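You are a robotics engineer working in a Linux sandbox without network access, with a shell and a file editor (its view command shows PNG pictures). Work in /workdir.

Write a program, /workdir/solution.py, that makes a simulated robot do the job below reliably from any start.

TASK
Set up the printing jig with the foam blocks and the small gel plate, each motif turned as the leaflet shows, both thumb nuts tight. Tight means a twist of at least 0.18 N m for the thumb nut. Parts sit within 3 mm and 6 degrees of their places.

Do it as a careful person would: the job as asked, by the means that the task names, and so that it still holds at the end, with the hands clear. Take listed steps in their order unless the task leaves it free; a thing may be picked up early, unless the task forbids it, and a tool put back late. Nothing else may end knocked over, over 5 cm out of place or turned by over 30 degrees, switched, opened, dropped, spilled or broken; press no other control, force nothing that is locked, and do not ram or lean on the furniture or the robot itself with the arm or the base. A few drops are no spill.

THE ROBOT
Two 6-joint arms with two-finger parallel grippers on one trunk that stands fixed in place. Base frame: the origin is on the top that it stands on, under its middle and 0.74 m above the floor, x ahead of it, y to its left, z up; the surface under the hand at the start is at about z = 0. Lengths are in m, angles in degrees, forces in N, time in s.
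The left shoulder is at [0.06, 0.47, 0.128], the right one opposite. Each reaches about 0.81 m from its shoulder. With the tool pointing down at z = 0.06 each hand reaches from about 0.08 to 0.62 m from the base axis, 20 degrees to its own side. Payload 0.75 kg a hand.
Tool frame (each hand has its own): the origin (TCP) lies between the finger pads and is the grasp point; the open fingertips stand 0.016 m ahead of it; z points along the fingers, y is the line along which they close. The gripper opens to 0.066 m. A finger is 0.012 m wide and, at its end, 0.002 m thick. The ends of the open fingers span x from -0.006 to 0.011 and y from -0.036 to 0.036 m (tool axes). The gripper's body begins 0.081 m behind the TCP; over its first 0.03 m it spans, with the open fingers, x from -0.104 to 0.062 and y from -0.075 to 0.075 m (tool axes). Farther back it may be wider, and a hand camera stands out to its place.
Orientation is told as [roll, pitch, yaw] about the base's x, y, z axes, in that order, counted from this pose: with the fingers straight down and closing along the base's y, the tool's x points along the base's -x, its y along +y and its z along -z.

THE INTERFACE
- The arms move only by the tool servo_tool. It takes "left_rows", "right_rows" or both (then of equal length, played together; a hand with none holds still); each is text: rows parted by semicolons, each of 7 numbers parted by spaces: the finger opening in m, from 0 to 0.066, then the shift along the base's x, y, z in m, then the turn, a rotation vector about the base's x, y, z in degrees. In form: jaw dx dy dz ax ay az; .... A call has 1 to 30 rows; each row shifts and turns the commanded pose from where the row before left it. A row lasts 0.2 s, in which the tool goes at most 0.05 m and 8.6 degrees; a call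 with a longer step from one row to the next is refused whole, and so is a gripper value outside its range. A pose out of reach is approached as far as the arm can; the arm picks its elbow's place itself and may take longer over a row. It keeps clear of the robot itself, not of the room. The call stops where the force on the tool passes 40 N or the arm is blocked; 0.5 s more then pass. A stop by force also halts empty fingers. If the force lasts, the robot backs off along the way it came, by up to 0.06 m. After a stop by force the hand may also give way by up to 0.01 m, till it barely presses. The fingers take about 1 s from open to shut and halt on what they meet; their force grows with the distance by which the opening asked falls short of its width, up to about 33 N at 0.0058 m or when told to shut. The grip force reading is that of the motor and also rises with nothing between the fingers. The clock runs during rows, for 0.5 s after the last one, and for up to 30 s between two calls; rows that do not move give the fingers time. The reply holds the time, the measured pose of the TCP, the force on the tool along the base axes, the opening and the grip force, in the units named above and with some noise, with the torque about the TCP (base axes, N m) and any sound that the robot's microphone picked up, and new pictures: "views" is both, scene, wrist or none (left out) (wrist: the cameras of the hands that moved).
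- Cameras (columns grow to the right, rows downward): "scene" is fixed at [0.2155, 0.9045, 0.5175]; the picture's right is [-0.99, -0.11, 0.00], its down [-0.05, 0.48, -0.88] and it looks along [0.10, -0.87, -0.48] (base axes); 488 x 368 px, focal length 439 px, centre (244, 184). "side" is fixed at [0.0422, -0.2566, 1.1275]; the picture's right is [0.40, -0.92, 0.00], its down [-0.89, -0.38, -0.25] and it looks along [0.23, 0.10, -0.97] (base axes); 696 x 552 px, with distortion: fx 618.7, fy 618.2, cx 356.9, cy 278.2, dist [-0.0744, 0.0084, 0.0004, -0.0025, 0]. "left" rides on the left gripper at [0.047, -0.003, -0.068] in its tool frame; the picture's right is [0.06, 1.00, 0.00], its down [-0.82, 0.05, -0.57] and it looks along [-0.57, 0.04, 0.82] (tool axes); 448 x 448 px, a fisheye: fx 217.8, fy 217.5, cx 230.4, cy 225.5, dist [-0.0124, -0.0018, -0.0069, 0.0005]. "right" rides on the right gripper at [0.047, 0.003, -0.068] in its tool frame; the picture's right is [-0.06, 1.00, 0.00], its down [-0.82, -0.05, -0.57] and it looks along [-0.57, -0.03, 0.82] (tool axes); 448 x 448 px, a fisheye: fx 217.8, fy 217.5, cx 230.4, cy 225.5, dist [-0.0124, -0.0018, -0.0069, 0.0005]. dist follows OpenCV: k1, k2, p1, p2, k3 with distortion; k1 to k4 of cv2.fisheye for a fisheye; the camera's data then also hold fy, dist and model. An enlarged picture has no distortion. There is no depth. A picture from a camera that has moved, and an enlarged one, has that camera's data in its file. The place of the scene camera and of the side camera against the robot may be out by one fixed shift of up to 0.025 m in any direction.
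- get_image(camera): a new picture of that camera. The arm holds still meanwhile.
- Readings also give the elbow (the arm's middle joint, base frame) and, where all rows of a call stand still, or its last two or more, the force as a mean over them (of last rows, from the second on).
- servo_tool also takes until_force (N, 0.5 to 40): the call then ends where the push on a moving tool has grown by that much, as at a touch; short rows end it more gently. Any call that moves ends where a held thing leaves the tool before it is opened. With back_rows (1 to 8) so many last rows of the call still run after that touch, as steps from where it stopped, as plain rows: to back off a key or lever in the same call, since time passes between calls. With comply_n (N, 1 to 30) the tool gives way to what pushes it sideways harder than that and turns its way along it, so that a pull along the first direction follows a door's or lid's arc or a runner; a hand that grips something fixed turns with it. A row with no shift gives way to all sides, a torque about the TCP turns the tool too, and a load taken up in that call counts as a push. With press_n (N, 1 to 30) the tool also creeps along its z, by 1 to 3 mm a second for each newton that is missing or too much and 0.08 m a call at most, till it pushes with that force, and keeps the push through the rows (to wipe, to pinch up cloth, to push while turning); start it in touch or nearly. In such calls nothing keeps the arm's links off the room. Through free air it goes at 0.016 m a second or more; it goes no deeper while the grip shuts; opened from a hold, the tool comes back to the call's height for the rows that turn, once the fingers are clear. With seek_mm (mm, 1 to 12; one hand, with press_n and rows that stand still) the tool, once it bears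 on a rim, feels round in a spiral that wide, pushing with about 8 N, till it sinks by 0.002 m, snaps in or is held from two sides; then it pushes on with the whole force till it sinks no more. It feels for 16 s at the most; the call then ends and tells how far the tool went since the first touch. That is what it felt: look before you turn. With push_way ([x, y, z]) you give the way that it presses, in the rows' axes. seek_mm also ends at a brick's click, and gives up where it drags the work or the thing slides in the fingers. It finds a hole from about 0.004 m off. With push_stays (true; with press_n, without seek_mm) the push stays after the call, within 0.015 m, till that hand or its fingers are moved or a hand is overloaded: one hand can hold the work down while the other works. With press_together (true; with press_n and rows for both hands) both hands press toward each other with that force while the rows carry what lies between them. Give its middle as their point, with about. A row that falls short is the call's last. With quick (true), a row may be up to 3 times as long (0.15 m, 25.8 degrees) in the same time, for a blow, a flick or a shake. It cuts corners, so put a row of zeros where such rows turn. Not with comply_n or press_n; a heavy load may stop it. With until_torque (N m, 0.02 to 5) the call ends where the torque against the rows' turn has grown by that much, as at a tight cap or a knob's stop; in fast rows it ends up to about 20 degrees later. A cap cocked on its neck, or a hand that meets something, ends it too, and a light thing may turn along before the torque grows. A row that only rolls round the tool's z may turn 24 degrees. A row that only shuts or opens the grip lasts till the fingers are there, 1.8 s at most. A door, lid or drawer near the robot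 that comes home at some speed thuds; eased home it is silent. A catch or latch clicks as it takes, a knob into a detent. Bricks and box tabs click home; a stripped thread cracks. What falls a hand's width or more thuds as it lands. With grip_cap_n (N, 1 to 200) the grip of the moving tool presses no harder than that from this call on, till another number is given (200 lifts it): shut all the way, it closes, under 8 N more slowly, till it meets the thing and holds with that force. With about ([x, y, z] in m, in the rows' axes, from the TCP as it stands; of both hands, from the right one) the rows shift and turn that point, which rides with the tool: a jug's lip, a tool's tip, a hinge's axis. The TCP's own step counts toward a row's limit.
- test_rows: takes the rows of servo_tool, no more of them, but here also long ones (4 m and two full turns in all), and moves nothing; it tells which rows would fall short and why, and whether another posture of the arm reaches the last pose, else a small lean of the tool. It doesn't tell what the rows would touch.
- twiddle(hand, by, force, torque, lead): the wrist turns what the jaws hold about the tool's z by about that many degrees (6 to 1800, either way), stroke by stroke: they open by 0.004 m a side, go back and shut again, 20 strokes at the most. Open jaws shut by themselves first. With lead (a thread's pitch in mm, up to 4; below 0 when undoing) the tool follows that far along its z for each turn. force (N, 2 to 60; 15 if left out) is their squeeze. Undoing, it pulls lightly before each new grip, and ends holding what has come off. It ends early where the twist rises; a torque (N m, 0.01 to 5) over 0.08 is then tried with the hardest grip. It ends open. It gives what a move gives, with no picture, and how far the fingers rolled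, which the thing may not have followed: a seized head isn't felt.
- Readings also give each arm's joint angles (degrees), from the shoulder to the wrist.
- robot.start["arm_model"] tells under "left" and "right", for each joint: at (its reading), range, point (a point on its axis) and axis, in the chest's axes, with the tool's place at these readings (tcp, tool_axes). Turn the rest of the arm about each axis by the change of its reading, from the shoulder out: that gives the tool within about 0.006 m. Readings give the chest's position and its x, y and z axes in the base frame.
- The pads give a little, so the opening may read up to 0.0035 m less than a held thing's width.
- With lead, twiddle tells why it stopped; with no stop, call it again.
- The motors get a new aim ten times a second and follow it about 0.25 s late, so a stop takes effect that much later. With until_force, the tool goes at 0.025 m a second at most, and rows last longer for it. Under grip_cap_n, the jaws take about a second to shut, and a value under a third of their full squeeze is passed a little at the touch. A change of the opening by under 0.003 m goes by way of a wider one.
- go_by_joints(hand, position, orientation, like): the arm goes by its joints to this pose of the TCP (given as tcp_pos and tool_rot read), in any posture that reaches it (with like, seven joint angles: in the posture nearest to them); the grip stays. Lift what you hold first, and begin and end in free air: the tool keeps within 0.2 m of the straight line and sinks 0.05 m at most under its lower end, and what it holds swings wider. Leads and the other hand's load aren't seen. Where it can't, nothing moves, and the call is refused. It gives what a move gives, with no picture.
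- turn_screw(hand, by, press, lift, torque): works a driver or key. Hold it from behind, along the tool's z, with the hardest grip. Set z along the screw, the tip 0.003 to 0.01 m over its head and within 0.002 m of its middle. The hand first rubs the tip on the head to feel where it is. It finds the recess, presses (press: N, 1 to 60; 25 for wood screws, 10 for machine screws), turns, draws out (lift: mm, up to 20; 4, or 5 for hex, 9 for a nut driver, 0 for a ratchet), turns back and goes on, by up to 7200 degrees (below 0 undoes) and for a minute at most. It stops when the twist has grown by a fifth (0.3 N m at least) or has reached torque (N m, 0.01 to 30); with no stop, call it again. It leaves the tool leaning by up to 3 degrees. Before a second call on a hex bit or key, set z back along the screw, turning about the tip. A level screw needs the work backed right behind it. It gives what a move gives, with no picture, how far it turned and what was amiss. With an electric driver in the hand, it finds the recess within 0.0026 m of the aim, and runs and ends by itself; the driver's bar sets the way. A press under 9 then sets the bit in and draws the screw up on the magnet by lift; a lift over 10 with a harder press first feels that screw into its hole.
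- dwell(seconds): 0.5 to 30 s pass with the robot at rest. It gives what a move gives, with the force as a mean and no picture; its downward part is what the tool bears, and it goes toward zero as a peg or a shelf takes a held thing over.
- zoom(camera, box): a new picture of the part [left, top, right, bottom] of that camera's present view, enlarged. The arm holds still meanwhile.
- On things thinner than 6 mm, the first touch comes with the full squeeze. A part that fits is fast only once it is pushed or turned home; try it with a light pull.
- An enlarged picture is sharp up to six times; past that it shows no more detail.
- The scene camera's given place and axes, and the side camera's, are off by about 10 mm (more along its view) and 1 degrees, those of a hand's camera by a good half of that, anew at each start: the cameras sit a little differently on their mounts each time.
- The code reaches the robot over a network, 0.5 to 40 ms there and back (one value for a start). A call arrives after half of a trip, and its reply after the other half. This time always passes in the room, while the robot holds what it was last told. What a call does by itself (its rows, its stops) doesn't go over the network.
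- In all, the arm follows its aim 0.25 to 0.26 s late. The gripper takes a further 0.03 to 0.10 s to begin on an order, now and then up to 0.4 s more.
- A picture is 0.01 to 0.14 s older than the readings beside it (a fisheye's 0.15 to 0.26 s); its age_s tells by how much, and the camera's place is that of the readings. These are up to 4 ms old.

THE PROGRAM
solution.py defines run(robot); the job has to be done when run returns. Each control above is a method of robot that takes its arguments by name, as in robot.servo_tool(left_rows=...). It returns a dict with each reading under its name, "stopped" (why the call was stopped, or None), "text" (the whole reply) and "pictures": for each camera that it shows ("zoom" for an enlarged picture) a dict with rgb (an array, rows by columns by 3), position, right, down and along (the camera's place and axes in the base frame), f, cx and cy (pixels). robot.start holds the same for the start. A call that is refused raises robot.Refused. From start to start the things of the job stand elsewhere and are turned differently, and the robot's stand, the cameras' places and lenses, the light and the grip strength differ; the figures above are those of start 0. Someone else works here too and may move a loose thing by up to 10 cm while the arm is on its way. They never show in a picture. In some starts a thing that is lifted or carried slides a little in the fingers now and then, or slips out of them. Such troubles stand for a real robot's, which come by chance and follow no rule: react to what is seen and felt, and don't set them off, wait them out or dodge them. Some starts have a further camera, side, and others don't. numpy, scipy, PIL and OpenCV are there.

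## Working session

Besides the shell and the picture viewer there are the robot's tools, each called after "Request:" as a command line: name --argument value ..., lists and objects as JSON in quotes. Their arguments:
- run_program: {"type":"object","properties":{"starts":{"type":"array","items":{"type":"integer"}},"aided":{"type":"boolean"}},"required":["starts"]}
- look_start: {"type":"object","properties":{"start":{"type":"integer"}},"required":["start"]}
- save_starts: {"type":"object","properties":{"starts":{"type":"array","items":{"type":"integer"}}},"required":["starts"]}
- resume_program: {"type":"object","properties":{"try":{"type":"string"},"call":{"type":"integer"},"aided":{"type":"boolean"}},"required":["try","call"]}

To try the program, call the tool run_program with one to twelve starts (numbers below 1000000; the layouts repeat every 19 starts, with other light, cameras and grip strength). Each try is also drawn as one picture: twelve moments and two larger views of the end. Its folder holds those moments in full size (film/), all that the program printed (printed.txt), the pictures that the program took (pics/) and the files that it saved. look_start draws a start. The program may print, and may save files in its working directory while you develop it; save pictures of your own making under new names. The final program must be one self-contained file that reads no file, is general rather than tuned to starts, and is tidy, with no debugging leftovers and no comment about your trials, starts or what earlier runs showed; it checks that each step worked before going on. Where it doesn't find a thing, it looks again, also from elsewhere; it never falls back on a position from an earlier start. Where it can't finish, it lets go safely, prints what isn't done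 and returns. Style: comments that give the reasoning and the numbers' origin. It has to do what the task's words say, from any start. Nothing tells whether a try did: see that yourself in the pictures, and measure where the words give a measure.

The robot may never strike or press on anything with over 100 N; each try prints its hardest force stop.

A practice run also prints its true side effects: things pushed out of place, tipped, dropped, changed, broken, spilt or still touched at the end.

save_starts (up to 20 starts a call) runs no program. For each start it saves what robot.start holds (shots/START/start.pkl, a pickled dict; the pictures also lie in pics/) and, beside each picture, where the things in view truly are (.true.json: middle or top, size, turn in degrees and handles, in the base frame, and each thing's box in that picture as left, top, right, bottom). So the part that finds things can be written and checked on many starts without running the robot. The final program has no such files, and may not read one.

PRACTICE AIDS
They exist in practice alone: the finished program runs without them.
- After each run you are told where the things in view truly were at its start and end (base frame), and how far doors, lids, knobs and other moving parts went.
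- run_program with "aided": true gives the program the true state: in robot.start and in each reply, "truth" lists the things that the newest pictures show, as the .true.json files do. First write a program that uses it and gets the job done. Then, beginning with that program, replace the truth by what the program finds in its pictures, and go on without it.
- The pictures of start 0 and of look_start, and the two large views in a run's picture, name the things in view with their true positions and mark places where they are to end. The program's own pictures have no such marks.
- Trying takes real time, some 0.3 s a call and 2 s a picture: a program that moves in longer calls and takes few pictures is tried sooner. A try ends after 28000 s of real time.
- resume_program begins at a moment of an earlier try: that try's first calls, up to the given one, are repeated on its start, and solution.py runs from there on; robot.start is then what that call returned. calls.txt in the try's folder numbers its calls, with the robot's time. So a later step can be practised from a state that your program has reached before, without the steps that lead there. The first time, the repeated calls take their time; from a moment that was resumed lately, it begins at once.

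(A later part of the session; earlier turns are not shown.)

```bash
cd /workdir && cat src/50_parts.py src/55_calib.py src/60_scene.py
```

```text
# ---------------------------------------------------------------- finding the parts

WORK_AREA = (0.03, 0.64, -0.66, 0.62)  # where on the table the things may lie
TOPPLING = 60 * DEG  # tilted further, a block (40 mm wide, 22 mm high) falls on its side


def halo(outline, inner, outer):
    """Marks for match: nothing of the colour in a ring round the outline. The gap is for the sides that show."""
    outline = np.array(outline, float)
    half = np.abs(outline).max(0)
    return [(outline * (1 + outer / half), -1), (outline * (1 + inner / half), 0), (outline, 1)]


def resting(shape, R):
    """The pose of a shape that lies turned by R on the plane z = 0, its middle over the origin."""
    P = shape.points(4 * MM) @ R.T
    return pose(R, -np.r_[(P.min(0) + P.max(0))[:2] / 2, P[:, 2].min()])


class Part:
    """A loose thing. T is its last known pose, or None; failed are the grasps that did not get it home.

    It looks the same after a turn by period; postures are the ways to lie that a rough look can't tell
    apart; a fit must be borne out by the share good of its edges."""

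    def __init__(self, name, shape, colour, marks, cell, period, postures=(np.eye(3),), good=0.6, outline=None):
        self.name, self.shape, self.colour, self.marks, self.cell = name, shape, colour, marks, cell * MM
        self.period, self.good, self.outline = period * DEG, good, outline
        self.postures = [shift(z=shape.low[2]) @ resting(shape, R) for R in postures]
        self.size = np.linalg.norm(marks[2][0], axis=1).max() * MM
        self.hull, self.T, self.failed = shape.points(15 * MM), None, []
        self.tumbled = None  # for a block, the Part as which it is found when its motif is not on top
        self.absent = []  # places where it was believed to be, and then was not
        self.whole = len(shape.edges(np.array([0.05, 0.05, 0.2]))[0])  # its edge points, when nothing hides it

    def turned_like(self, T, model):
        """Of the poses in which the part looks as it does at T, the one that is turned most like model."""
        R = T[:3, :3].T @ model[:3, :3]
        turn = np.arctan2(R[1, 0] - R[0, 1], R[0, 0] + R[1, 1])
        return T @ pose(rz(round(turn / self.period) * self.period if self.period else turn))

    def candidates(self, view, area, ground, count):
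        """Flat poses on that ground where the picture has a patch of this part's colour and form."""
        steps = max(1, round(self.period * self.size / (2 * self.cell)))
        found = match(view, likeness(view, self.colour), self.marks, area, ground - self.shape.low[2], self.cell,
                      np.arange(steps) * self.period / steps, count)
        return [T for score, T in found if score > 0.25]

    def refine(self, view, T, doubt, others, tries=3):
        if self.tumbled and tilt_of(T) > TOPPLING:
            return self.tumbled.refine(view, T, doubt, others, tries)
        width = np.clip(doubt[3] * view.focal[0] / np.linalg.norm(T[:3, 3] - view.eye[:3, 3]), 1.5, 9)
        found = fit_around(view, self.shape, T, doubt, width, others, tries)
        if self.name == 'bar' and tilt_of(found.T) > 45 * DEG:
            found.merit *= 0.87  # half hidden in its slot, it looks the same either way; in the open, a fifth better
        return found

    def leaning(self, view, T, others):
        """Fits about the flat pose T for a part that has fallen and leans on the jig's edge or on another part.

        With so many poses tried, only a good fit from close by is to be believed."""
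        ray = T[:3, 3] - view.eye[:3, 3]
        T = shift(*(7 * MM * ray / ray[2])) @ T
        propped = any(shape.distance(apply(inv(place), T[None, :3, 3]))[0] < self.size for shape, place in others)
        if not propped or np.linalg.norm(ray) > 0.24:
            return []
        leans = [pose(rz(heading * DEG) @ ry(30 * DEG) @ rz(-heading * DEG)) for heading in range(0, 360, 45)]
        fits = sorted((self.refine(view, T @ lean @ posture, spread(10, 8, 4, 5), others, 1)
                       for lean in leans for posture in self.postures), key=lambda f: -f.merit)
        fits = [self.refine(view, f.T, spread(6, 4, 2, 4), others) for f in fits[:3]]
        return [f for f in fits if f.share > self.good + 0.12]

    def search(self, view, area, others, grounds=(BOARD_Z,), doubt=spread(5, 4, 4, 4), count=2):
        """All fits that are to be believed in an area, the best first."""
        fits = []
        for T in [T for ground in grounds for T in self.candidates(view, area, ground, count)]:
            if any(shape is self.shape and np.linalg.norm((T - place)[:2, 3]) < 22 * MM for shape, place in others):
                continue  # that is its twin
            if self.outline:
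                T = fit_around(view, self.outline, T, doubt, 8, others, 4).T
            fits.append(max((self.refine(view, T @ posture, spread(2, 1, 2, 3) if self.outline else doubt, others,
                                         3 if len(self.postures) < 5 or posture[2, 2] > 0.9 else 1)
                             for posture in self.postures), key=lambda f: f.merit))
            if self.colour in (*BLOCKS, 'gel') and fits[-1].share < self.good + 0.12:
                fits[-1] = max(fits[-1:] + self.leaning(view, T, others), key=lambda f: f.merit)
            log('search', self.name, fits[-1].T, fits[-1].seen, fits[-1].share)  #DBG
        believed = [f for f in fits if f.share > self.good and f.seen > 0.4 * self.whole]
        if self.tumbled and self.failed and not believed:  # only a mishap turns a block over
            return self.tumbled.search(view, area, others, grounds, spread(6, 7, 4, 4), count)
        return sorted((f for f in believed if not self.mistaken(view, f.T, others)), key=lambda f: -f.merit)

    def mistaken(self, view, T, others):
        """Whether a fit is of something else: the bar's empty slot has the bar's edges, and its end looks like a nut."""
        if self.name == 'bar':
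            uv = view.pixels(apply(T, np.linspace((0, -50, -3), (0, 50, -3), 21)[None] * MM))
            return 2 * ((view.sample(view.cue('wood'), uv) > 0.35) & view.shows(uv)).sum() > view.shows(uv).sum()
        if self.colour == 'beech':  # a tumbled block must show its wood, and be near enough to tell how it lies
            uv = view.pixels(apply(T, grid(np.array([(-14, 14), (-14, 14), (-15, -7)]) * MM, 7 * MM)[None]))
            other = (view.sample(view.cue('beech'), uv) < 0.6) & view.shows(uv)
            if 4 * other.sum() > view.shows(uv).sum() or np.linalg.norm((T - view.eye)[:3, 3]) > 0.3:
                return True
        return self.colour in ('dark', 'beech') and any(
            shape.distance(apply(inv(place) @ T, [(0, 0, -5 * MM)]))[0] < 2 * MM for shape, place in others)


def make_parts():
    plate = halo(rectangle(-110, 110, -91, 91), 6, 25)
    windows = [(rectangle(*(np.array(w) + (5, -5, 5, -5))), -1) for w in WINDOWS]
    quarters = [rz(turn * DEG) for turn in (0, 90, 180, 270)]
    # A nut stands on its collar or its top, or lies on its rim, or leans on rim and collar.
    tumbles = [np.eye(3), rx(np.pi)]
    tumbles += [rz(turn * DEG) @ rx(tilt * DEG) for tilt in (90, 45) for turn in range(0, 360, 30)]
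    parts = [Part('jig', JIG, 'wood', plate, 6, 180, quarters[::2], 0.62, JIG_OUTLINE),
             Part('frame', FRAME, 'frame', plate + windows, 5, 360, good=0.55, outline=FRAME_OUTLINE),
             Part('bar', BAR, 'dark', halo(rectangle(-8, 8, -59, 59), 12, 24), 2.5, 180, (np.eye(3), ry(90 * DEG))),
             Part('gel', GEL, 'gel', halo(rectangle(-28, 28, -60, 60), 9, 22), 3, 180, good=0.5)]
    parts += [Part(name, BLOCKS[name], name, halo(rectangle(-20, 20, -20, 20), 2, 9) + [(m, -1) for m in MOTIFS[name]],
                   1.5, 360, quarters) for name in BLOCKS]
    parts += [Part(name, NUT, 'dark', halo(circle(0, 0, 11), 9, 17), 2, 0, tumbles, 0.65) for name in NUTS]
    # A block lies on its face, stands on a side, or leans face down on something.
    tumbles = [rz(turn * DEG) @ rx(tilt * DEG) for tilt in (180, 90, 145) for turn in range(0, 90 if tilt == 180 else 360, 15)]
    for part in parts:
        if part.name in BLOCKS:
            part.tumbled = Part(part.name, TUMBLED_BLOCKS[part.name], 'beech', halo(circle(0, 0, 14), 18, 26), 2, 0,
                                tumbles, 0.6)
    return {part.name: part for part in parts}


def board_colour(view):
    """Seen from above, most of the work area is the white board or the grey table."""
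    uv = view.pixels(ground_grid((0.2, 0.47, -0.42, 0.42), BOARD_Z, 0.01))
    colours = view.sample(view.rgb, uv, cv2.INTER_LINEAR)[view.shows(uv)].astype(float) + 1
    return np.median(colours / colours.mean(1, keepdims=True), 0)


def find_board(views):
    """The middle of the board (0.54 by 0.92 m), from the step in brightness at its near and side edges."""
    cell, area, half = 2 * MM, (0.1, 0.46, -0.6, 0.6), 4
    ground = ground_grid(area, BOARD_Z, cell)
    steps, weights = np.zeros((2, 2) + ground.shape[:2])
    for view in views:
        uv = view.pixels(ground)
        light = np.log(view.sample(view.light, uv, cv2.INTER_LINEAR) + 0.05)
        plain = view.shows(uv) & (light > -1.2)
        plain &= np.linalg.norm(view.sample(view.chroma, uv, cv2.INTER_LINEAR), axis=2) < 0.06
        for k, axis in enumerate((1, 0)):
            # Every place counts once, as its closest pictures show it; no part may lie in the step.
            weight = (np.all([np.roll(plain, n, axis) for n in (-half, half)], 0)
                      / np.linalg.norm(ground - view.eye[:3, 3], axis=2) ** 4)
            steps[k] += weight * np.clip(np.roll(light, -half, axis) - np.roll(light, half, axis), -0.2, 0.2)
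            weights[k] += weight
    steps /= weights + 1
    span, rim = round(0.92 / cell), 3 * half
    near, sides = (np.convolve(s, np.ones(2 * half + 1), 'same')[rim:-rim] for s in (steps[0].sum(0), steps[1].sum(1)))
    return np.array([area[0] + (rim + near[:75].argmax()) * cell + 0.27,
                     area[2] + (rim + (sides[:-span] - sides[span:]).argmax()) * cell + 0.46])


def fixtures(board):
    """What stands fixed, as shapes with poses: the robot's pole and feet; and, placed from the board's middle,
    the walls on the right and behind, the two rails for the frame, and the leaflet on its stand."""
    robot = Shape([], [(-50, 50, -50, 50, 0, 70), (-25, 25, -25, 25, 0, 1100)]
                  + [(60 - r, 60 + r, y - r, y + r, 0, top) for y in (-470, 470) for r, top in ((98, 25), (55, 100))])
    walls = Shape([], [(-900, 400, -800, -600, 0, 900), (277, 400, -800, 900, 0, 900)])
    rails = Shape([], [(-172, 0, y - 6, y + 6, 0, 14) for y in (-144, -358)])
    leaflet = Shape([], [(0, 20, -210, 210, 0, 330)])
    return [(robot, np.eye(4)), (walls, shift(*board)), (rails, shift(*board)),
            (leaflet, shift(*board) @ pose(ry(36 * DEG), (0.052, 0, BOARD_Z)))]


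# ---------------------------------------------------------------- calibration
# The joints' readings are off by a degree or so each, which puts the fingers some degrees and millimetres
# from where they are read. Pictures of the jig from several sides tell those errors.

# Roll, lean and tilt of the tool (degrees) and its distance from the jig: they move every joint of the wrist.
CALIBRATION_VIEWS = ((0, 0, 0, 0.20), (75, 15, 0, 0.16), (150, -5, 10, 0.17), (20, -20, 25, 0.14),
                     (-70, -15, 0, 0.16), (-150, 10, 10, 0.17), (-20, 20, 0, 0.15))


def solve_errors(arms, mounts, sightings, jig):
    """Set the arms' errors from sightings (arm, joint angles, the jig's pose in the camera's frame).

    Returns the jig's pose and each sighting's misfit in mm."""
    def unpack(x):
        errors = {arm: (y[:6] * DEG, twist(np.r_[y[6:9] * DEG, y[9:] * MM]) @ mounts[arm])
                  for arm, y in zip(arms, x[4:].reshape(-1, 12))}
        return flat(jig[0, 3] + x[0] * MM, jig[1, 3] + x[1] * MM, JIG_Z + x[2] * MM, yaw_of(jig) + x[3] * DEG), errors

    def misfits(x):
        place, errors = unpack(x)
        rows = [untwist(inv(place) @ tool_at(arm.hand, q + errors[arm][0]) @ errors[arm][1] @ seen)
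                for arm, q, seen in sightings]
        return np.array(rows) * np.repeat([3 / DEG, 1 / MM], 3)  # a degree counts as 3 mm

    likely = np.r_[50, 50, 0.3, 20, np.tile([0.7, 0.7, 0.7, 2, 2, 2] + [0.3] * 3 + [1.0] * 3, len(arms))]
    x = least_squares(lambda x: np.r_[misfits(x).ravel(), 0.5 * x / likely], np.zeros(len(likely)),
                      loss='soft_l1', f_scale=1.0).x
    place, errors = unpack(x)
    for arm in arms:
        arm.offsets, arm.mount = errors[arm]
    log('calibration', x, misfits(x))  #DBG
    return place, np.linalg.norm(misfits(x), axis=1)


# ---------------------------------------------------------------- the scene

TIP = np.array([3.5, 0, 16]) * MM  # the middle of the fingers' ends, in the tool frame


def finger_points():
    """Points over the lower part of a finger. It is 2 mm thick at its end and flares outward by 24 degrees."""
    return np.array([(x, y, 16 - up) for up in (0, 4, 8, 14, 22, 32, 45)
                     for x in np.linspace(-2 - 0.37 * up, 9.5 + 0.2 * up, 4) for y in (0.1 * up, 2.2 + 0.44 * up)]) * MM


FINGER_POINTS = finger_points()
# The fingers' carriages, the camera, the gripper's body and the wrist, each with 6 mm to spare.
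HAND_POINTS = np.vstack([grid(np.array(box) * MM + (-6 * MM, 6 * MM), 30 * MM) for box in (
    ((-26, 25), (-60, 60), (-75, -41)), ((30, 72), (-22, 22), (-90, -60)),
    ((-104, 62), (-75, 75), (-111, -81)), ((-40, 40), (-40, 40), (-240, -130)))])


def foot(P):
    """The place under the middle of a body's points."""
    return np.r_[P[:, :2].mean(0), P[:, 2].min()]


def around(T, reach):
    return T[0, 3] - reach, T[0, 3] + reach, T[1, 3] - reach, T[1, 3] + reach


class Scene:
    """What is known of where things are."""

    def __init__(self):
        self.parts = make_parts()
        self.jig = self.parts['jig']
        self.fitted = []  # the parts that sit in the jig
        self.set_board((0.42, 0.0))

    def set_board(self, middle):
        self.board, self.fixed = np.array(middle), fixtures(middle)

    def others(self, *but):
        return self.fixed + [(p.shape, p.T) for p in self.parts.values() if p.T is not None and p not in but]

    def ground(self, P):
        return BOARD_Z * (np.abs(P[..., :2] - self.board) < (0.27, 0.46)).all(-1)

    def grounds(self, part, near):
        """The heights at which a part may lie about there: on the board, or on the jig and what sits in it."""
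        if part is self.jig or np.linalg.norm(near - self.jig.T[:2, 3]) > 0.2:
            return (BOARD_Z,)
        return BOARD_Z, JIG_Z - 6 * MM, JIG_Z + 10 * MM

    def room_beside(self, P, *but):
        """How far, up to 25 mm, the points stay from everything on the table."""
        least = 25 * MM
        for shape, T in self.others(*but):
            local = apply(inv(T), P)
            near = ((local > shape.low - 25 * MM) & (local < shape.high + 25 * MM)).all(1)
            if near.any():
                least = min(least, shape.distance(local[near]).min())
        return least

    def room(self, P, *but):
        return min((P[:, 2] - self.ground(P)).min(), self.room_beside(P, *but))

    def floating(self, part, T):
        """How far a part at T would hang over what is below it, or sink into that."""
        return abs(self.room(foot(apply(T, part.hull))[None], part))

    def arm_room(self, arm, T, opening, *but):
        """The room that an arm has at a tool pose. Besides the hand, the upper arm's end may come
        close to the right wall, and the forearm's back to the robot's pole."""
        q = joints_at(arm.hand, T)
        upper_end = SHOULDER[arm.hand] + rz(q[0]) @ ry(q[1]) @ (0, 0, UPPER_ARM[2])
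        forearm = np.linspace(chain(arm.hand, q)[0], apply(T, (0, 0, -HAND)), 7)
        hand = apply(T, np.vstack(both_fingers(FINGER_POINTS, opening) + [HAND_POINTS]))
        return self.room(np.vstack([hand, upper_end - (0, 0.055, 0), forearm - (0.035, 0, 0)]), *but)

    def put(self, part, T):
        """Note a part's pose; what sits in the jig goes along with it."""
        if part is self.jig and part.T is not None:
            for other in self.fitted:
                other.T = other.T if other.T is None else T @ inv(part.T) @ other.T
        part.T = T

    def lock(self):
        """From now on the fitted parts count as parts of the jig, and so help to find it."""
        jig = self.jig
        for part in self.fitted:
            if part.T is not None:
                jig.shape, part.T = jig.shape.joined(part.shape, np.array(SEATS[part.name]) * MM), None
            if part.name == 'frame':  # it covers the jig, which is from then on recognised by it
                jig.colour, jig.marks, jig.period, jig.outline = part.colour, part.marks, part.period, part.outline
                jig.postures, jig.good = [shift(z=-PLATE)], part.good

    def locate(self, view, part, doubt=spread(4, 3, 3, 3)):
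        """Find a part where it was, or as far off as somebody may have moved it. Tells whether it is found."""
        others = self.others(part)
        found = part.refine(view, part.T, doubt, others)
        # A nut in shadow on the grey table shows poorly, but bare ground bears out less than 0.4 of its edges.
        believed = found.share > (0.48 if part.name in NUTS else part.good) and found.seen > min(0.4 * part.whole, 45)
        fits = [found] if believed and not part.mistaken(view, found.T, others) else []
        if not fits or found.share < part.good + 0.08 or part.name in (*NUTS, 'bar'):  # these may have tumbled
            say('  doubt', part.name, found.seen, found.share)  #DBG
            fits += part.search(view, around(part.T, 0.13), others, self.grounds(part, part.T[:2, 3]))
        found = max(fits, key=lambda f: f.merit * (1 - 15 * self.floating(part, f.T)), default=None)
        log('locate', part.name, part.T, found and (found.T, found.seen, found.share))  #DBG
        if found:
            self.put(part, found.T)
        return found is not None

    def review(self, view, part):
        """See what lies close to a part now; it may have been moved there from up to 0.1 m away."""
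        for other in self.parts.values():
            near = part.size + other.size + 0.02
            if other not in [part, self.jig] + self.fitted and (
                    other.T is None or np.linalg.norm((other.T - part.T)[:2, 3]) < near + 0.11):
                for found in other.search(view, around(part.T, near), self.others(other), count=1):
                    if found.share > other.good + 0.1:
                        say('review found', other.name, found.T[:3, 3] / MM, found.share, other.T is not None and other.T[:3, 3] / MM)  #DBG
                        other.T = found.T
```

```bash
cd /workdir && cat src/65_plan.py
```

```text
# ---------------------------------------------------------------- choosing grasps

class Handling:
    """How a part is gripped: across its width at a point of its top (mm), with the fingers' ends one of depths below
    it, the hand turned by one of turns (at 0 the fingers close along the part's y) and pitched by one of pitches.
    With roll, the top is the face that a turn by so many degrees about the part's y leads to."""

    def __init__(self, width, depths, turns, point=(0, 0, 0), force=18, pitches=range(-30, 31, 10), pitch_cost=0.12,
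                 roll=0, cost=0):
        self.width, self.depths, self.turns, self.point = width * MM, depths, turns, np.array(point) * MM
        self.force, self.pitches, self.pitch_cost, self.roll, self.cost = force, pitches, pitch_cost, roll, cost


# A seated block stands 10 mm out of its pocket. Beside a neighbour it is held by its top 5 mm and let drop that far.
HANDLING = {name: [Handling(40, (13, 8.5, 5), (0, 90, 180, 270))] for name in BLOCKS}
# Bar and gel plate are held off their middle, where they may droop, only if something lies too close beside them.
HANDLING['bar'] = [Handling(16, (13, 5.5), (90, 270), (0, y, 0), cost=abs(y) / 2) for y in (0, -40, 40)]
HANDLING['gel'] = [Handling(56, (16, 10.5), (90, 270), (0, y, 8.5), 18 + abs(y) / 2, cost=1.5 * abs(y))
                   for y in (0, -30, 30)]
# The frame is held by its handle; where that is out of reach, it is fetched by the strip between its windows.
HANDLING['frame'] = [Handling(14, (14,), (0, 180), (0, 70, 18), 33, range(-40, 41, 5)),
                     Handling(24.4, (5.5,), (90, 270), (15.8, 17, 0), 33, range(-20, 21, 10), cost=40)]
# A pitched hand swings the wrist round as it turns a nut, and so allows only short strokes.
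HANDLING['nut'] = HANDLING['other nut'] = [Handling(25, (8,), range(0, 360, 30), (0, 0, 0), 33, range(-40, 41, 5), 3)]
# Tumbled parts are held by their middle; for a nut, that of its knob.
TUMBLED_NUT, TUMBLED_BLOCK = Handling(25, (4,), (), (0, 0, -5)), Handling(40, (2, -4), (), (0, 0, -10))
TUMBLED_BAR = [Handling(20, (4.5,), (90, 270), (8 * side, y, -10), roll=90 * side, cost=abs(y) / 2)
               for side in (-1, 1) for y in (0, -40, 40)]

HOVER = 32 * MM  # how far over a grasp the hand stops to look
# How far a part is raked out of a corner, and how far under its top the fingers aim; on it, that presses with 3 N.
RAKE_LENGTH, RAKE_DEPTH = 50 * MM, 9 * MM
REGRIP = 25  # the cost of putting a part down on the way; one unit is about a millimetre of lost room


class Grasp:
    """The tool's pose G in a part's frame. The hand may pitch about the line along which the fingers close."""

    def __init__(self, scene, arm, part, handling, turn, pitch, depth):
        self.scene, self.arm, self.part, self.turn, self.pitch = scene, arm, part, turn, pitch
        self.width, self.force = handling.width, handling.force
        R = ry(handling.roll * DEG) @ rz(turn * DEG) @ DOWN @ ry(pitch * DEG)
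        self.G = pose(R, handling.point - R @ (TIP - depth * MM * UP))
        self.cost = handling.cost + handling.pitch_cost * abs(pitch) + 0.5 * (handling.depths[0] - depth)
        self.label = (arm.hand, turn, pitch, depth)  #DBG

    def carried(self):
        """The part's pose while it is held."""
        return self.arm.tool @ inv(self.G)

    def room(self, T, opening):
        return self.scene.arm_room(self.arm, T @ self.G, opening, self.part)

    def strain(self, T):
        """The cost of working at this pose of the part, which grows near the joints' limits; inf if out of reach."""
        tool = T @ self.G
        if not (self.arm.reaches(tool) and self.arm.reaches(raised(tool, HOVER + 5 * MM))):
            return np.inf
        _, _, elbow, _, wrist, roll = joints_at(self.arm.hand, raised(tool, HOVER)) / DEG
        folded = 1.5 * max(0, elbow - 144)  # at about 153 degrees the arm would meet itself
        return 0.012 * max(0, 58 - elbow) ** 2 + folded + 0.3 * max(0, abs(roll) - 155) + 0.3 * max(0, wrist - 116)

    def blame(self):
        """The cost of being like grasps that have failed on this part."""
        return sum(5 * (1 + (self.turn == failed.turn) * (1 + 2 * (self.pitch == failed.pitch)))
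                   for failed in self.part.failed if failed.arm is self.arm)

    def taking(self, T):
        """The cost of gripping the part at T, and the opening to come with."""
        cost = self.cost + self.strain(T) + self.blame()
        for gap in (7, 4.5, 2.5) if cost < np.inf else ():
            opening = min(self.width + 2 * gap * MM, OPEN)
            rooms = [self.room(raised(T, h), opening) / MM for h in (0, 10 * MM, HOVER)]
            if min(rooms) > 1.5:  # what is still close while the hand hovers is tall, and hard to get round
                return cost + (7 - gap) + max(0, 4 - min(rooms)) + 2 * max(0, 12 - rooms[-1]), opening
        return np.inf, None

    def drop(self, T, most=7.5 * MM):
        """How far over T the part must be let go for the hand to have room; inf if that is more than most."""
        return next((h for h in np.arange(0, most + 1e-6, 0.75 * MM)
                     if self.room(raised(T, h), self.width + 4 * MM) > 0.2 * MM), np.inf)

    def leaving(self, T, way=()):
        """The cost of leaving the part at T, to which it comes by these poses."""
        cost = max(self.strain(step) for step in (T, *way))
        return cost + self.drop(T) / MM if cost < np.inf else cost

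    def stroke(self, T):
        """The turns, 4 degrees apart, of the longest clockwise stroke that this grasp allows on a nut at T."""
        if abs(self.pitch) > 25:
            return []
        turns = np.arange(0, -720, -6)
        poses = [T @ pose(rz(a * DEG)) for a in turns[:60]]
        joints = np.array([joints_at(self.arm.hand, P @ self.G) for P in poses])
        free = [jump < 20 * DEG and self.arm.reaches(raised(P @ self.G, 20 * MM))
                and self.room(P, self.width + 12 * MM) > 2 * MM
                and self.room(raised(P, HOVER), OPEN) > 8 * MM  # up there the hand turns back
                for P, jump in zip(poses, np.abs(joints - np.roll(joints, 1, 0)).max(1))]
        best = run = []
        for turn, ok in zip(turns, free * 2):  # the wrist's stops always leave a gap
            run = run + [turn] if ok else []
            best = max(best, run, key=len)
        return [pose(rz(a * DEG)) for a in range(best[0], best[-1] - 1, -4)] if best else []


def all_grasps(scene, arms, part, handlings=None, turns=None):
    return [Grasp(scene, arm, part, handling, turn, pitch, depth) for handling in handlings or HANDLING[part.name]
            for arm, turn, pitch, depth in product(arms, turns or handling.turns, handling.pitches, handling.depths)]


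def free_spots(scene, part, near):
    """Level poses with room all round, where both arms reach; those closest to near come first."""
    points = part.shape.points()
    if part.name == 'frame':  # it seldom has room beside the jig, but lies well across the studs and blocks
        for turn in (90, 270, 180, 135, 225, 45, 315):
            T = scene.jig.T @ flat(0, 0, STUD_TOP + PLATE, turn * DEG)
            if scene.room_beside(apply(T, points), part, scene.jig) > 12 * MM:
                yield T
    lowest = points[points[:, 2] < part.shape.low[2] + MM]
    places = ground_grid((0.14, 0.5, -0.3, 0.3), 0, 0.02)[..., :2].reshape(-1, 2)
    for x, y in sorted(places, key=lambda xy: np.linalg.norm(xy - near)):
        for yaw in np.arange(0, part.period or 1, 45 * DEG):
            ground = scene.ground(apply(flat(x, y, 0, yaw), lowest * 1.2 + np.sign(lowest) * 8 * MM))
            T = flat(x, y, ground[0] - part.shape.low[2], yaw)
            level = ground.min() == ground.max()  # not across the board's edge
            if level and scene.room_beside(apply(T, lowest), part) > (24 if part.name in NUTS else 18) * MM:  # nuts roll
                yield T


def spins(part, T):
    """The poses in which the part looks as it does at T."""
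    return [T @ pose(rz(turn)) for turn in np.arange(0, 2 * np.pi - 0.01, part.period or 30 * DEG)]


def plan_righting(scene, arms, part):
    """For a nut or a block that has tumbled: the grasp, and the pose to leave it in, as upright as the hand can pitch it.

    The hand's body lets it pitch by about 40 degrees each way, so a part on its top takes two rounds."""
    if part.name in NUTS:
        level = np.arctan2(part.T[2, 1], part.T[2, 0]) / DEG  # the turn at which the fingers close level
        handling, turns, count = TUMBLED_NUT, level + np.arange(0, 360, 15), 12
    else:
        handling, turns, count = TUMBLED_BLOCK, range(0, 360, 90), 96  # each place comes with eight turns
    leans = {turn: abs(part.T[2, :3] @ rz(turn * DEG)[:, 1]) for turn in turns}
    grasps = [(abs(pitch) + 100 * leans[turn], Grasp(scene, arm, part, handling, turn, pitch, depth))
              for arm, turn, pitch, depth in product(arms, turns, range(-180, 180, 5), handling.depths)
              if leans[turn] < (0.55 if part.name in NUTS else 0.7)]
    cost, grasp = min(((cost + 0.5 * g.taking(part.T)[0], g) for cost, g in grasps if (part.T @ g.G)[2, 2] < -0.7),
                      key=lambda e: e[0])
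    if cost == np.inf:
        raise Cramped(f'no grasp gets at the {part.name}')
    spots = list(islice(free_spots(scene, part, SHOULDER[grasp.arm.hand][:2] / 2 + (0.27, 0)), count))
    for tilt in sorted(range(-180, 180, 5), key=abs):
        lying = shift(z=part.shape.low[2]) @ resting(part.shape, ry(tilt * DEG) @ rz(-grasp.turn * DEG))
        poses = [T @ lying for spot in spots for T in spins(part, spot)] if (lying @ grasp.G)[2, 2] < -0.7 else []
        for T in sorted(poses, key=grasp.strain):
            if grasp.strain(T) < 10 and grasp.drop(T, 0) == 0:
                say('plan righting', grasp.label, tilt_of(part.T) / DEG, tilt, T[:3, 3] / MM)  #DBG
                return grasp, T, False
    raise Setback(f'no grasp stands the {part.name} up')


def plan_rolling(scene, arms, part):
    """For the bar on its side: the grasp, and the pose to leave it in, from which it tips upright.

    It tips from 37 degrees on. The hand then lies so flat that it has room only if the bar is on top of the blocks."""
    taking = {g: g.taking(part.T)[0] for g in all_grasps(scene, arms, part, TUMBLED_BAR) if (part.T @ g.G)[2, 2] < 0}
    grasps = sorted((g for g in taking if taking[g] < np.inf), key=taking.get)
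    for grasp in sorted((g for arm in arms for g in [g for g in grasps if g.arm is arm][:8]), key=taking.get):
        lying = min((resting(part.shape, ry(tilt * DEG)) for tilt in (-27, 27)), key=lambda T: (T @ grasp.G)[2, 2])
        poses = [scene.jig.T @ flat(x * MM, y * MM, BLOCK_TOP, turn * DEG) @ lying
                 for x in (-38, -50) for y in (-11, -40, 18) for turn in range(0, 360, 30)]
        for T in sorted(poses, key=grasp.strain):
            if grasp.strain(T) < 20 and grasp.drop(T, 0) == 0 and scene.room(apply(T, part.hull), part) > MM:
                say('plan righting', grasp.label, tilt_of(part.T) / DEG, T[:3, 3] / MM)  #DBG
                return grasp, T, False
    # Else it is taken, still on its side, to where the other arm can try.
    lying = shift(z=part.shape.low[2]) @ resting(part.shape, ry(np.copysign(90, -part.T[2, 0]) * DEG))
    for T in (T @ lying for spot in islice(free_spots(scene, part, (0.25, 0)), 40) for T in spins(part, spot)):
        for grasp in grasps[:4]:
            if grasp.leaving(T) < 10 and any(g.strain(T) < 10 for g in taking if g.arm is not grasp.arm and not g.cost):
                say('plan righting', grasp.label, 'relay', T[:3, 3] / MM)  #DBG
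                return grasp, T, False
    raise Cramped('no grasp rolls the bar upright')


def plan_raking(scene, arms, part):
    """For a part that no grasp gets at: an arm, and the poses from and to which its shut fingers rake it into the open.

    Where there is room they go down behind it and push; else they press on its top and drag it."""
    body, costs, bumps = apply(part.T, part.hull), {}, {}
    top = np.r_[foot(body)[:2], body[:, 2].max()]
    for heading in np.arange(0, 360, 15) * DEG:
        path = [body + s * rz(heading)[:, 0] for s in np.linspace(0, RAKE_LENGTH, 7)]
        rooms = [scene.room(P + 4 * MM * UP, part) for P in path]
        bumps[heading] = -np.mean(rooms)
        if min(rooms) > min(rooms[0], 0) - 2 * MM and rooms[-1] > 0:  # best is much room, toward the table's middle
            costs[heading] = 0.15 * np.linalg.norm(foot(path[-1]) - (0.3, 0, 0)) - scene.room_beside(path[-1], part)
    # If no way is free, it is shifted where it bumps least; it will then lie otherwise.
    ways = [rz(heading)[:, 0] for heading in sorted(costs, key=costs.get)[:6] or sorted(bumps, key=bumps.get)[:3]]
    starts = [(top - way * (((top - body) @ way).max() + 11 * MM), way, RAKE_DEPTH) for way in ways]
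    starts += [(top + (x * MM, y * MM, 0), way, 0)
               for way in ways for x, y in ((0, 0), (5, 0), (-5, 0), (0, 5), (0, -5))]
    leans = [np.eye(3)] + [rz(a * DEG) @ ry(lean * DEG) @ rz(-a * DEG)
                           for lean in (15, 30, 45) for a in range(0, 360, 45)]
    for (start, way, depth), lean, turn, arm in product(starts, leans, (90, 270, 0, 180), arms):
        R = lean @ rz(np.arctan2(way[1], way[0]) + turn * DEG) @ DOWN
        poses = [pose(R, start + s * way - R @ TIP) for s in np.linspace(0, RAKE_LENGTH, 4)]
        if all(arm.reaches(T) and scene.arm_room(arm, T, 0, part) > 0
               for P in poses for T in (raised(P, -depth), raised(P, HOVER))):
            say('plan raking', part.name, arm.hand, way, turn, lean[:, 2], start / MM, depth)  #DBG
            return arm, poses[0], poses[-1]
    raise Setback(f'no finger gets at the {part.name}')


def endings(scene, arms, grasps, goal, way):
    """Each way to leave a part at its goal, to which it comes by these steps: its cost, grasp and pose."""
    part = grasps[0].part
    if part.name not in NUTS:
        return [(g.leaving(T, [goal @ step @ inv(goal) @ T for step in way]), g, T)
                for g in grasps for T in spins(part, goal)]
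    # A nut is round, so grasps that differ by a turn allow the same stroke. The first must start the thread.
    strokes = {(g.arm, g.pitch): 4 * len(g.stroke(raised(goal, 6 * MM)))
               for g in all_grasps(scene, arms, part, turns=(0,))}
    return [((360 - strokes[g.arm, g.pitch]) / 8 if strokes[g.arm, g.pitch] > 70 else np.inf, g, goal) for g in grasps]


def plan(scene, arms, part, goal, way):
    """The grasp, the pose to bring the part to, and whether that is the goal or a spot to grip it anew at."""
    if part.name in (*NUTS, *BLOCKS) and tilt_of(part.T) > (22 * DEG if part.name in NUTS else TOPPLING):
        return plan_righting(scene, arms, part)
    if part.name == 'bar' and tilt_of(part.T) > 45 * DEG:
        return plan_rolling(scene, arms, part)
    taking = {g: g.taking(part.T)[0] for g in all_grasps(scene, arms, part)}
    if min(taking.values()) == np.inf:
        raise Cramped(f'no grasp gets at the {part.name}')
    ends = sorted(endings(scene, arms, list(taking), goal, way), key=lambda e: -e[0])
    options = [(taking[g] + cost, g, T, True) for cost, g, T in ends]
    firsts = sorted((g for g in taking if taking[g] < np.inf), key=taking.get)[:12]
    seconds = {g: cost for cost, g, _ in ends if cost < np.inf}
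    if seconds and min(o[0] for o in options) > REGRIP + taking[firsts[0]] + ends[-1][0]:
        options += islice(relays(scene, {g: taking[g] for g in firsts}, seconds, goal), 30)
    cost, grasp, T, final = min(options, key=lambda o: o[0])
    if cost == np.inf:
        raise Setback(f'no grasp brings the {part.name} to its place')
    say('plan', part.name, grasp.label, cost, final or T[:3, 3] / MM)  #DBG
    return grasp, T, final


def relays(scene, firsts, seconds, goal):
    """Ways to put a part down with one grasp and take it up with another; the grasps come with their costs."""
    part = next(iter(firsts)).part
    for spot in free_spots(scene, part, goal[:2, 3]):
        first, T = min(((g, T) for g in firsts for T in spins(part, spot)),
                       key=lambda e: firsts[e[0]] + e[0].strain(e[1]))
        second = min(seconds, key=lambda g: seconds[g] + g.cost + g.strain(T))
        cost = REGRIP + firsts[first] + first.leaving(T) + second.taking(T)[0] + seconds[second]
        if cost < np.inf:
            yield cost, first, T, False
```

```bash
cd /workdir && cat src/70_moves.py
```

```text
# ---------------------------------------------------------------- looking, carrying, gripping

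PARK = {'left': pose(DOWN, (0.28, 0.47, 0.2)), 'right': pose(DOWN, (0.28, -0.47, 0.2))}
MIDDLE = (0.3, -0.04)  # of the area that both arms reach; the search for the jig begins there
# Points that each arm surveys; the first four of each cover the work area, and the later ones serve a second search.
SURVEY = {'left': ((0.42, 0.06), (0.44, 0.35), (0.22, 0.36), (0.18, 0.08), (0.33, 0.2), (0.35, 0.52), (0.35, -0.08)),
          'right': ((0.43, -0.17), (0.44, -0.45), (0.24, -0.46), (0.18, -0.2), (0.35, -0.32), (0.12, -0.05))}


class Worker:
    """The two arms at the table. One works at a time, while the other waits out of the way."""

    def __init__(self, robot):
        self.robot, self.scene = robot, Scene()
        self.arms = [Arm(robot, hand) for hand in ('left', 'right')]
        self.busy = list(self.arms)
        self.chosen = None  # the latest Grasp that was planned
        self.held = self.source = None  # the Grasp in which the working hand holds a part, and where that lay

    def use(self, arm):
        for other in self.busy:
            if other is not arm:
                self.travel(other, PARK[other.hand], OPEN)
        self.busy = [arm] if arm else []

    def room_at(self, arm, T, jaw=None):
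        """The room that the arm and its load have at a tool pose."""
        if not self.held:
            return self.scene.arm_room(arm, T, OPEN if jaw is None else max(jaw, arm.width))
        part = self.held.part
        load = apply(T @ inv(self.held.G), part.hull)
        # A part may have been moved unseen, so loads keep over the height of the parts anyway.
        return min(self.scene.arm_room(arm, T, arm.width, part), self.scene.room(load, part), load[:, 2].min() - JIG_Z)

    def routes(self, arm, start, goal):
        """Stops for ways up, across and down, the lowest first: what slips out should not fall far."""
        heights = min(start[2, 3], goal[2, 3]) + np.array([0, 15, 30, 45, 60, 80, 110, 150]) * MM
        # Far out, close in or beside the pole there may be no room to turn the hand; it then turns on a detour.
        bearings = [*np.arange(-72, 73, 18) * DEG, *(joints_at(arm.hand, T)[0] for T in (start, goal))]
        places = [SHOULDER[arm.hand] + rz(a) @ (reach, 0, 0) for reach in (0.33, 0.42, 0.51) for a in bearings]
        places.sort(key=lambda p: sum(np.linalg.norm((p - T[:3, 3])[:2]) for T in (start, goal)))
        for place in [None] + places[:15]:
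            for height in heights if place is None else heights[[0, 1, 3, 5, 7]]:
                A, B = (raised(T, max(0, height - T[2, 3])) for T in (start, goal))
                turning = [] if place is None else [pose(T[:3, :3], (*place[:2], T[2, 3])) for T in (A, B)]
                yield [A, *turning, B]

    def travel(self, arm, goal, jaw=None):
        start, best, pace = arm.tool, (-np.inf, None), (30 if self.held else 42) * MM
        # No way has more room than tall things leave at its ends.
        ample = min(11 * MM, *(self.room_at(arm, raised(T, 0.07), jaw) for T in (start, goal))) - MM
        least = min(4 * MM, self.room_at(arm, start, jaw), max(0, self.room_at(arm, goal, jaw))) - MM
        for stops in self.routes(arm, start, goal):
            ways = [arm.way(A, B, pace) for A, B in zip([start] + stops, stops + [goal])]
            if None not in ways:
                room = min(self.room_at(arm, T, jaw) for T in stops[:1] + sum(ways[1:-1], []))
                best = max(best, (room, stops), key=lambda b: b[0])
                if room > max(ample, least):
                    break
        if best[0] < least:
            raise Setback(f'the {arm.hand} arm has no clear way to {np.round(goal[:3, 3], 3)}')
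        arm.go(*best[1], goal, jaw=jaw, pace=pace)

    def look_at(self, arm, point, distance, roll=0, lean=0, tilt=0):
        for T in arm.vantages(np.array(point), distance, roll, lean, tilt):
            if self.room_at(arm, T) > 15 * MM:
                self.use(arm)
                self.travel(arm, T, OPEN)
                return arm.look()
        raise Setback(f'the {arm.hand} camera cannot get over {np.round(point, 2)}')

    def calibrate(self):
        """Measure each camera's place, its white and its arm's joint errors; this also finds the jig.

        Returns the pictures of the jig and those of the table."""
        jig, sightings, shots = self.scene.jig, [], ([], [])
        for arm in self.arms:
            picture = self.robot.start['pictures'][arm.hand]
            arm.white = board_colour(arm.view(picture))
            for x, y in SURVEY[arm.hand][:4]:
                if arm.find_mount(picture) > 0.7:
                    break
                with suppress(Setback):  # something dark was behind the fingers
                    self.look_at(arm, (x, y, 0), 0.2)
                    picture = arm.picture
        mounts = {arm: arm.mount for arm in self.arms}
        for arm in self.arms:
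            good, places = 0, cycle((MIDDLE, MIDDLE) + SURVEY[arm.hand])
            for roll, lean, tilt, distance in CALIBRATION_VIEWS * 2:
                aim = (*next(places), JIG_Z) if jig.T is None else jig.T[:3, 3]
                try:
                    view = self.look_at(arm, aim, distance, roll, lean, tilt)
                except Setback:
                    continue
                shots[roll == 0].append((arm, arm.q, view))
                found = jig.search(view, WORK_AREA, [], doubt=spread(4, 4, 12, 8))
                if found:
                    sightings.append((arm, arm.q, inv(view.eye) @ found[0].T))
                    jig.T, misfits = solve_errors(self.arms, mounts, sightings, found[0].T)
                    good = sum(s[0] is arm and misfit < 3 for s, misfit in zip(sightings, misfits))
                if good == len(CALIBRATION_VIEWS):
                    break
            if good < 4:
                raise Setback('the jig is not to be found')
            say('calibrated', arm.hand, len(misfits), misfits.max(), arm.offsets / DEG, jig.T[:3, 3] / MM, yaw_of(jig.T) / DEG)  #DBG
            for x, y in SURVEY[arm.hand][:4]:
                with suppress(Setback):  # what is missed here is searched for later
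                    view = self.look_at(arm, (x, y, 0.02), 0.21)
                    shots[1].append((arm, arm.q, view))
        for arm, q, view in shots[0] + shots[1]:
            view.eye = tool_at(arm.hand, q + arm.offsets) @ arm.mount
        return [[view for _, _, view in group] for group in shots]

    def sightings(self, view, part, grounds=(BOARD_Z,)):
        """Each sighting of a part in a picture: its worth, its pose and that picture.

        A near sighting is worth more. One is worth less if it floats in the air, overlaps something, is partly
        hidden, or lies where a closer look has found nothing."""
        scene, found = self.scene, []
        for f in part.search(view, WORK_AREA, scene.others(part), grounds, count=6 if part.colour == 'dark' else 2):
            floating, overlap = scene.floating(part, f.T), max(0, -scene.room(apply(f.T, part.hull), part) - MM)
            distance, hidden = np.linalg.norm(f.T[:3, 3] - view.eye[:3, 3]), max(0, 1 - f.seen / part.whole)
            refuted = sum(np.linalg.norm(f.T[:3, 3] - place) < 15 * MM for place in part.absent)
            found.append((f.share - distance - 12 * floating - 20 * overlap - 0.6 * hidden - 0.1 * refuted, f.T, view))
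        return found

    def believe(self, part, sightings):
        """Take the best of the sightings for the part's pose. Returns its picture."""
        worth, T, view = max(sightings, key=lambda s: s[0])  #DBG
        say('spot', part.name, len(sightings), T[:3, 3] / MM, round(yaw_of(T) / DEG), round(tilt_of(T) / DEG), float(worth))  #DBG
        _, T, view = max(sightings, key=lambda s: s[0])
        self.scene.put(part, T)
        return view

    def survey(self):
        of_jig, of_table = self.calibrate()
        self.scene.set_board(find_board(of_jig + of_table))
        say('board', self.scene.board / MM)  #DBG
        # Coloured parts come first, so that their dark motifs and shadows aren't taken for the dark parts.
        for name in ('frame', *BLOCKS, 'gel', 'bar', *NUTS):
            part = self.scene.parts[name]
            found = [sighting for view in of_table for sighting in self.sightings(view, part)]
            if found:
                self.believe(part, found)

    def seek(self, part, near):
        """Search for a part: from three sides about where it was last, then over the whole table, twice.

        Returns the picture that shows it."""
        nearest = min(self.arms,
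                      key=lambda arm: np.linalg.norm(SHOULDER[arm.hand][:2] - near) - 0.15 * (arm in self.busy))
        places = sorted(((arm, xy) for arm in self.arms for xy in SURVEY[arm.hand]),
                        key=lambda p: (p[0] is not nearest, np.linalg.norm(p[1] - near)))
        looks = [(nearest, near, roll) for roll in (0, 90, -90)] + [(*p, roll) for roll in (0, 110) for p in places]
        # The jig's dark side can pass for a nut, and a rail for a tumbled block. Such a sighting is seldom worth over
        # 0.3, and a true one from close by 0.4 or more; so the search goes on past a doubtful one. Large parts are
        # seen from farther away, and are hard to mistake.
        enough, found = 0.38 - 2 * part.size, []
        for arm, xy, roll in looks:
            with suppress(Setback):
                view = self.look_at(arm, (*xy, 0.02), max(0.14, 1.4 * part.size), roll)
                found += self.sightings(view, part, self.scene.grounds(part, np.array(xy)))
                say('  sought', part.name, np.array([s[0] for s in found if s[2] is view]))  #DBG
            if any(worth > enough for worth, _, _ in found):
                break
        if not found:
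            raise Lost(f'the {part.name} is not to be found')
        return self.believe(part, found)

    def rake(self, part):
        """Rake a part into the open, and find it there."""
        arm, start, end = plan_raking(self.scene, self.arms, part)
        self.use(arm)
        self.travel(arm, raised(start, HOVER), 0)
        arm.go(raised(start, -RAKE_DEPTH), raised(end, -RAKE_DEPTH), pace=4 * MM, free=False)
        say('raked', (arm.tool - end)[:3, 3] / MM)  #DBG
        self.lift(arm, HOVER)
        part.absent.append(part.T[:3, 3])
        self.seek(part, apply(end, TIP)[:2])

    def pick(self, part, goal, way):
        """Grip a part so that it can be brought to its goal, or nearer. Returns the rest of the plan."""
        scene = self.scene
        for _ in range(6):
            if part.T is None:
                self.seek(part, goal[:2, 3])
            try:
                grasp, target, final = plan(scene, self.arms, part, goal, way)
            except Setback:  # it, or something beside it, may not lie as was thought
                scene.review(self.seek(part, part.T[:2, 3]), part)
                grasp, target, final = plan(scene, self.arms, part, goal, way)
            arm, before, self.chosen = grasp.arm, part.T, grasp
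            self.use(arm)
            self.travel(arm, raised(part.T @ grasp.G, HOVER), OPEN)
            view = arm.look()
            if not scene.locate(view, part):
                part.absent.append(before[:3, 3])
                self.seek(part, before[:2, 3])
                continue
            part.T = part.turned_like(part.T, before)
            if part.name in NUTS and tilt_of(part.T) < 12 * DEG:  # it stands level; the picture tells that less well
                part.T = flat(*part.T[:3, 3], yaw_of(part.T))
            scene.review(view, part)
            opening, moved = grasp.taking(part.T)[1], untwist(inv(before) @ part.T)
            say('seen', part.name, moved[:3] / DEG, moved[3:] / MM, 'tilt', tilt_of(part.T) / DEG, 'z', part.T[2, 3] / MM, opening)  #DBG
            if opening and np.linalg.norm(moved[3:]) < 15 * MM and np.linalg.norm(moved[:3]) < 20 * DEG:
                self.close_on(grasp, opening)
                # The fingers square and centre the part; only along their faces it stays as it lay.
                grasp.G = grasp.G @ twist(untwist(inv(part.T @ grasp.G) @ arm.tool) * (0, 1, 0, 1, 0, 1))
                self.held, self.source = grasp, part.T
                return target, final
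        raise Setback(f'the {part.name} does not stay where it is seen')

    def close_on(self, grasp, opening):
        """Come down from over a part and shut the fingers on it."""
        arm, T = grasp.arm, grasp.part.T @ grasp.G
        arm.go(arm.over(T, 18 * MM), jaw=opening, pace=10 * MM, rest=2)
        arm.go(T, pace=6 * MM, free=False)
        if arm.tool[2, 3] - T[2, 3] < 6 * MM:  # else a finger has landed on something
            arm.settle(T, 1.7 * MM, TIP)
        if abs(arm.tool[2, 3] - T[2, 3]) < 3.5 * MM:
            arm.grip(0, grip_cap_n=grasp.force)
        say('grip', untwist(inv(T) @ arm.tool)[3:] / MM, 'width', arm.width / MM)  #DBG
        if not -4.5 * MM < arm.width - grasp.width < 2 * MM:
            self.let_go(arm, opening)
            raise Setback(f'the fingers did not close on the {grasp.part.name}')

    def let_go(self, arm, opening):
        """Open the fingers where the hand stands, and draw it up."""
        if self.held:
            self.held.part.T, self.held = self.held.carried(), None
        if abs(arm.tool[2, 1]) < 0.7:
            arm.grip(min(opening, OPEN))
        else:  # one finger lies under the part, and would throw it back if it rose; so it slides out level
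            arm.grip(arm.width + 6 * MM)
            arm.go(shift(*(-20 * MM * unit(arm.tool[:3, 2] * (1, 1, 0)))) @ arm.tool, pace=4 * MM, free=False)
        self.lift(arm, HOVER)

    def lift(self, arm, height, jaw=None):
        """Go straight up, as far toward that height as the arm reaches."""
        ends = (raised(arm.tool, h) for h in np.linspace(height, 0, 9))
        arm.go(next((T for T in ends if arm.way(arm.tool, T)), arm.tool), jaw=jaw, pace=12 * MM)

    def check_hold(self, view):
        """See how the part sits in the fingers. It can tilt only about the line along which they close."""
        grasp, part = self.held, self.held.part
        if grasp.arm.width < grasp.width - 6 * MM:
            raise Setback(f'the {part.name} slipped out of the fingers')
        doubt = spread(1, 2, 2.5, 2.5)
        doubt[:2] += (1 if part.name in NUTS else 5) * DEG * np.abs(grasp.G[:2, 1])
        found = part.refine(view, grasp.carried(), doubt, (), 8)
        slid = untwist(inv(grasp.carried()) @ found.T)  #DBG
        say('hold', part.name, found.seen, found.share, slid[:3] / DEG, slid[3:] / MM, 'tip in part', apply(inv(found.T) @ grasp.arm.tool, TIP) / MM, 'w', grasp.arm.width / MM)  #DBG
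        log('hold', part.name, grasp.carried(), (found.T, found.seen, found.share))  #DBG
        part.T, grasp.G = found.T, inv(found.T) @ grasp.arm.tool

    def set_down(self, spot):
        grasp, arm = self.held, self.held.arm
        self.travel(arm, raised(spot, 20 * MM) @ grasp.G)
        self.check_hold(arm.look())
        arm.go(raised(spot, min(grasp.drop(spot), 8 * MM) - 1.5 * MM) @ grasp.G, pace=6 * MM, free=False)
        self.let_go(arm, grasp.width + 12 * MM)
        grasp.part.T = spot

    def free_hand(self):
        """After a setback: put down what the hand still holds, or find what it has lost."""
        grasp = self.held
        if grasp is None:
            return
        arm, part = grasp.arm, grasp.part
        arm.grip(0)
        if arm.width < grasp.width - 6 * MM:
            near, part.T, self.held = arm.tool[:2, 3], None, None
            self.seek(part, near)
            return
        spots = (T for spot in free_spots(self.scene, part, arm.tool[:2, 3]) for T in spins(part, spot))
        for spot in islice((T for T in spots if grasp.leaving(T) < 10), 0, 60, 20):
            with suppress(Setback):
                return self.set_down(spot)
            if not self.held or arm.width < grasp.width - 6 * MM:
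                return self.free_hand()
        self.set_down(self.source)

    def finish(self):
        """Leave the hands empty and out of the way."""
        with suppress(Setback):
            self.free_hand()
        if self.held:  # there is no better place for it: lower it onto whatever is below
            arm, part = self.held.arm, self.held.part
            with suppress(Setback):
                while self.scene.room(apply(self.held.carried(), part.hull), part) > 3 * MM:
                    before = arm.tool[2, 3]
                    arm.go(raised(arm.tool, -5 * MM), free=False)
                    if before - arm.tool[2, 3] < MM:
                        break
            self.let_go(arm, OPEN)
        self.use(None)
```

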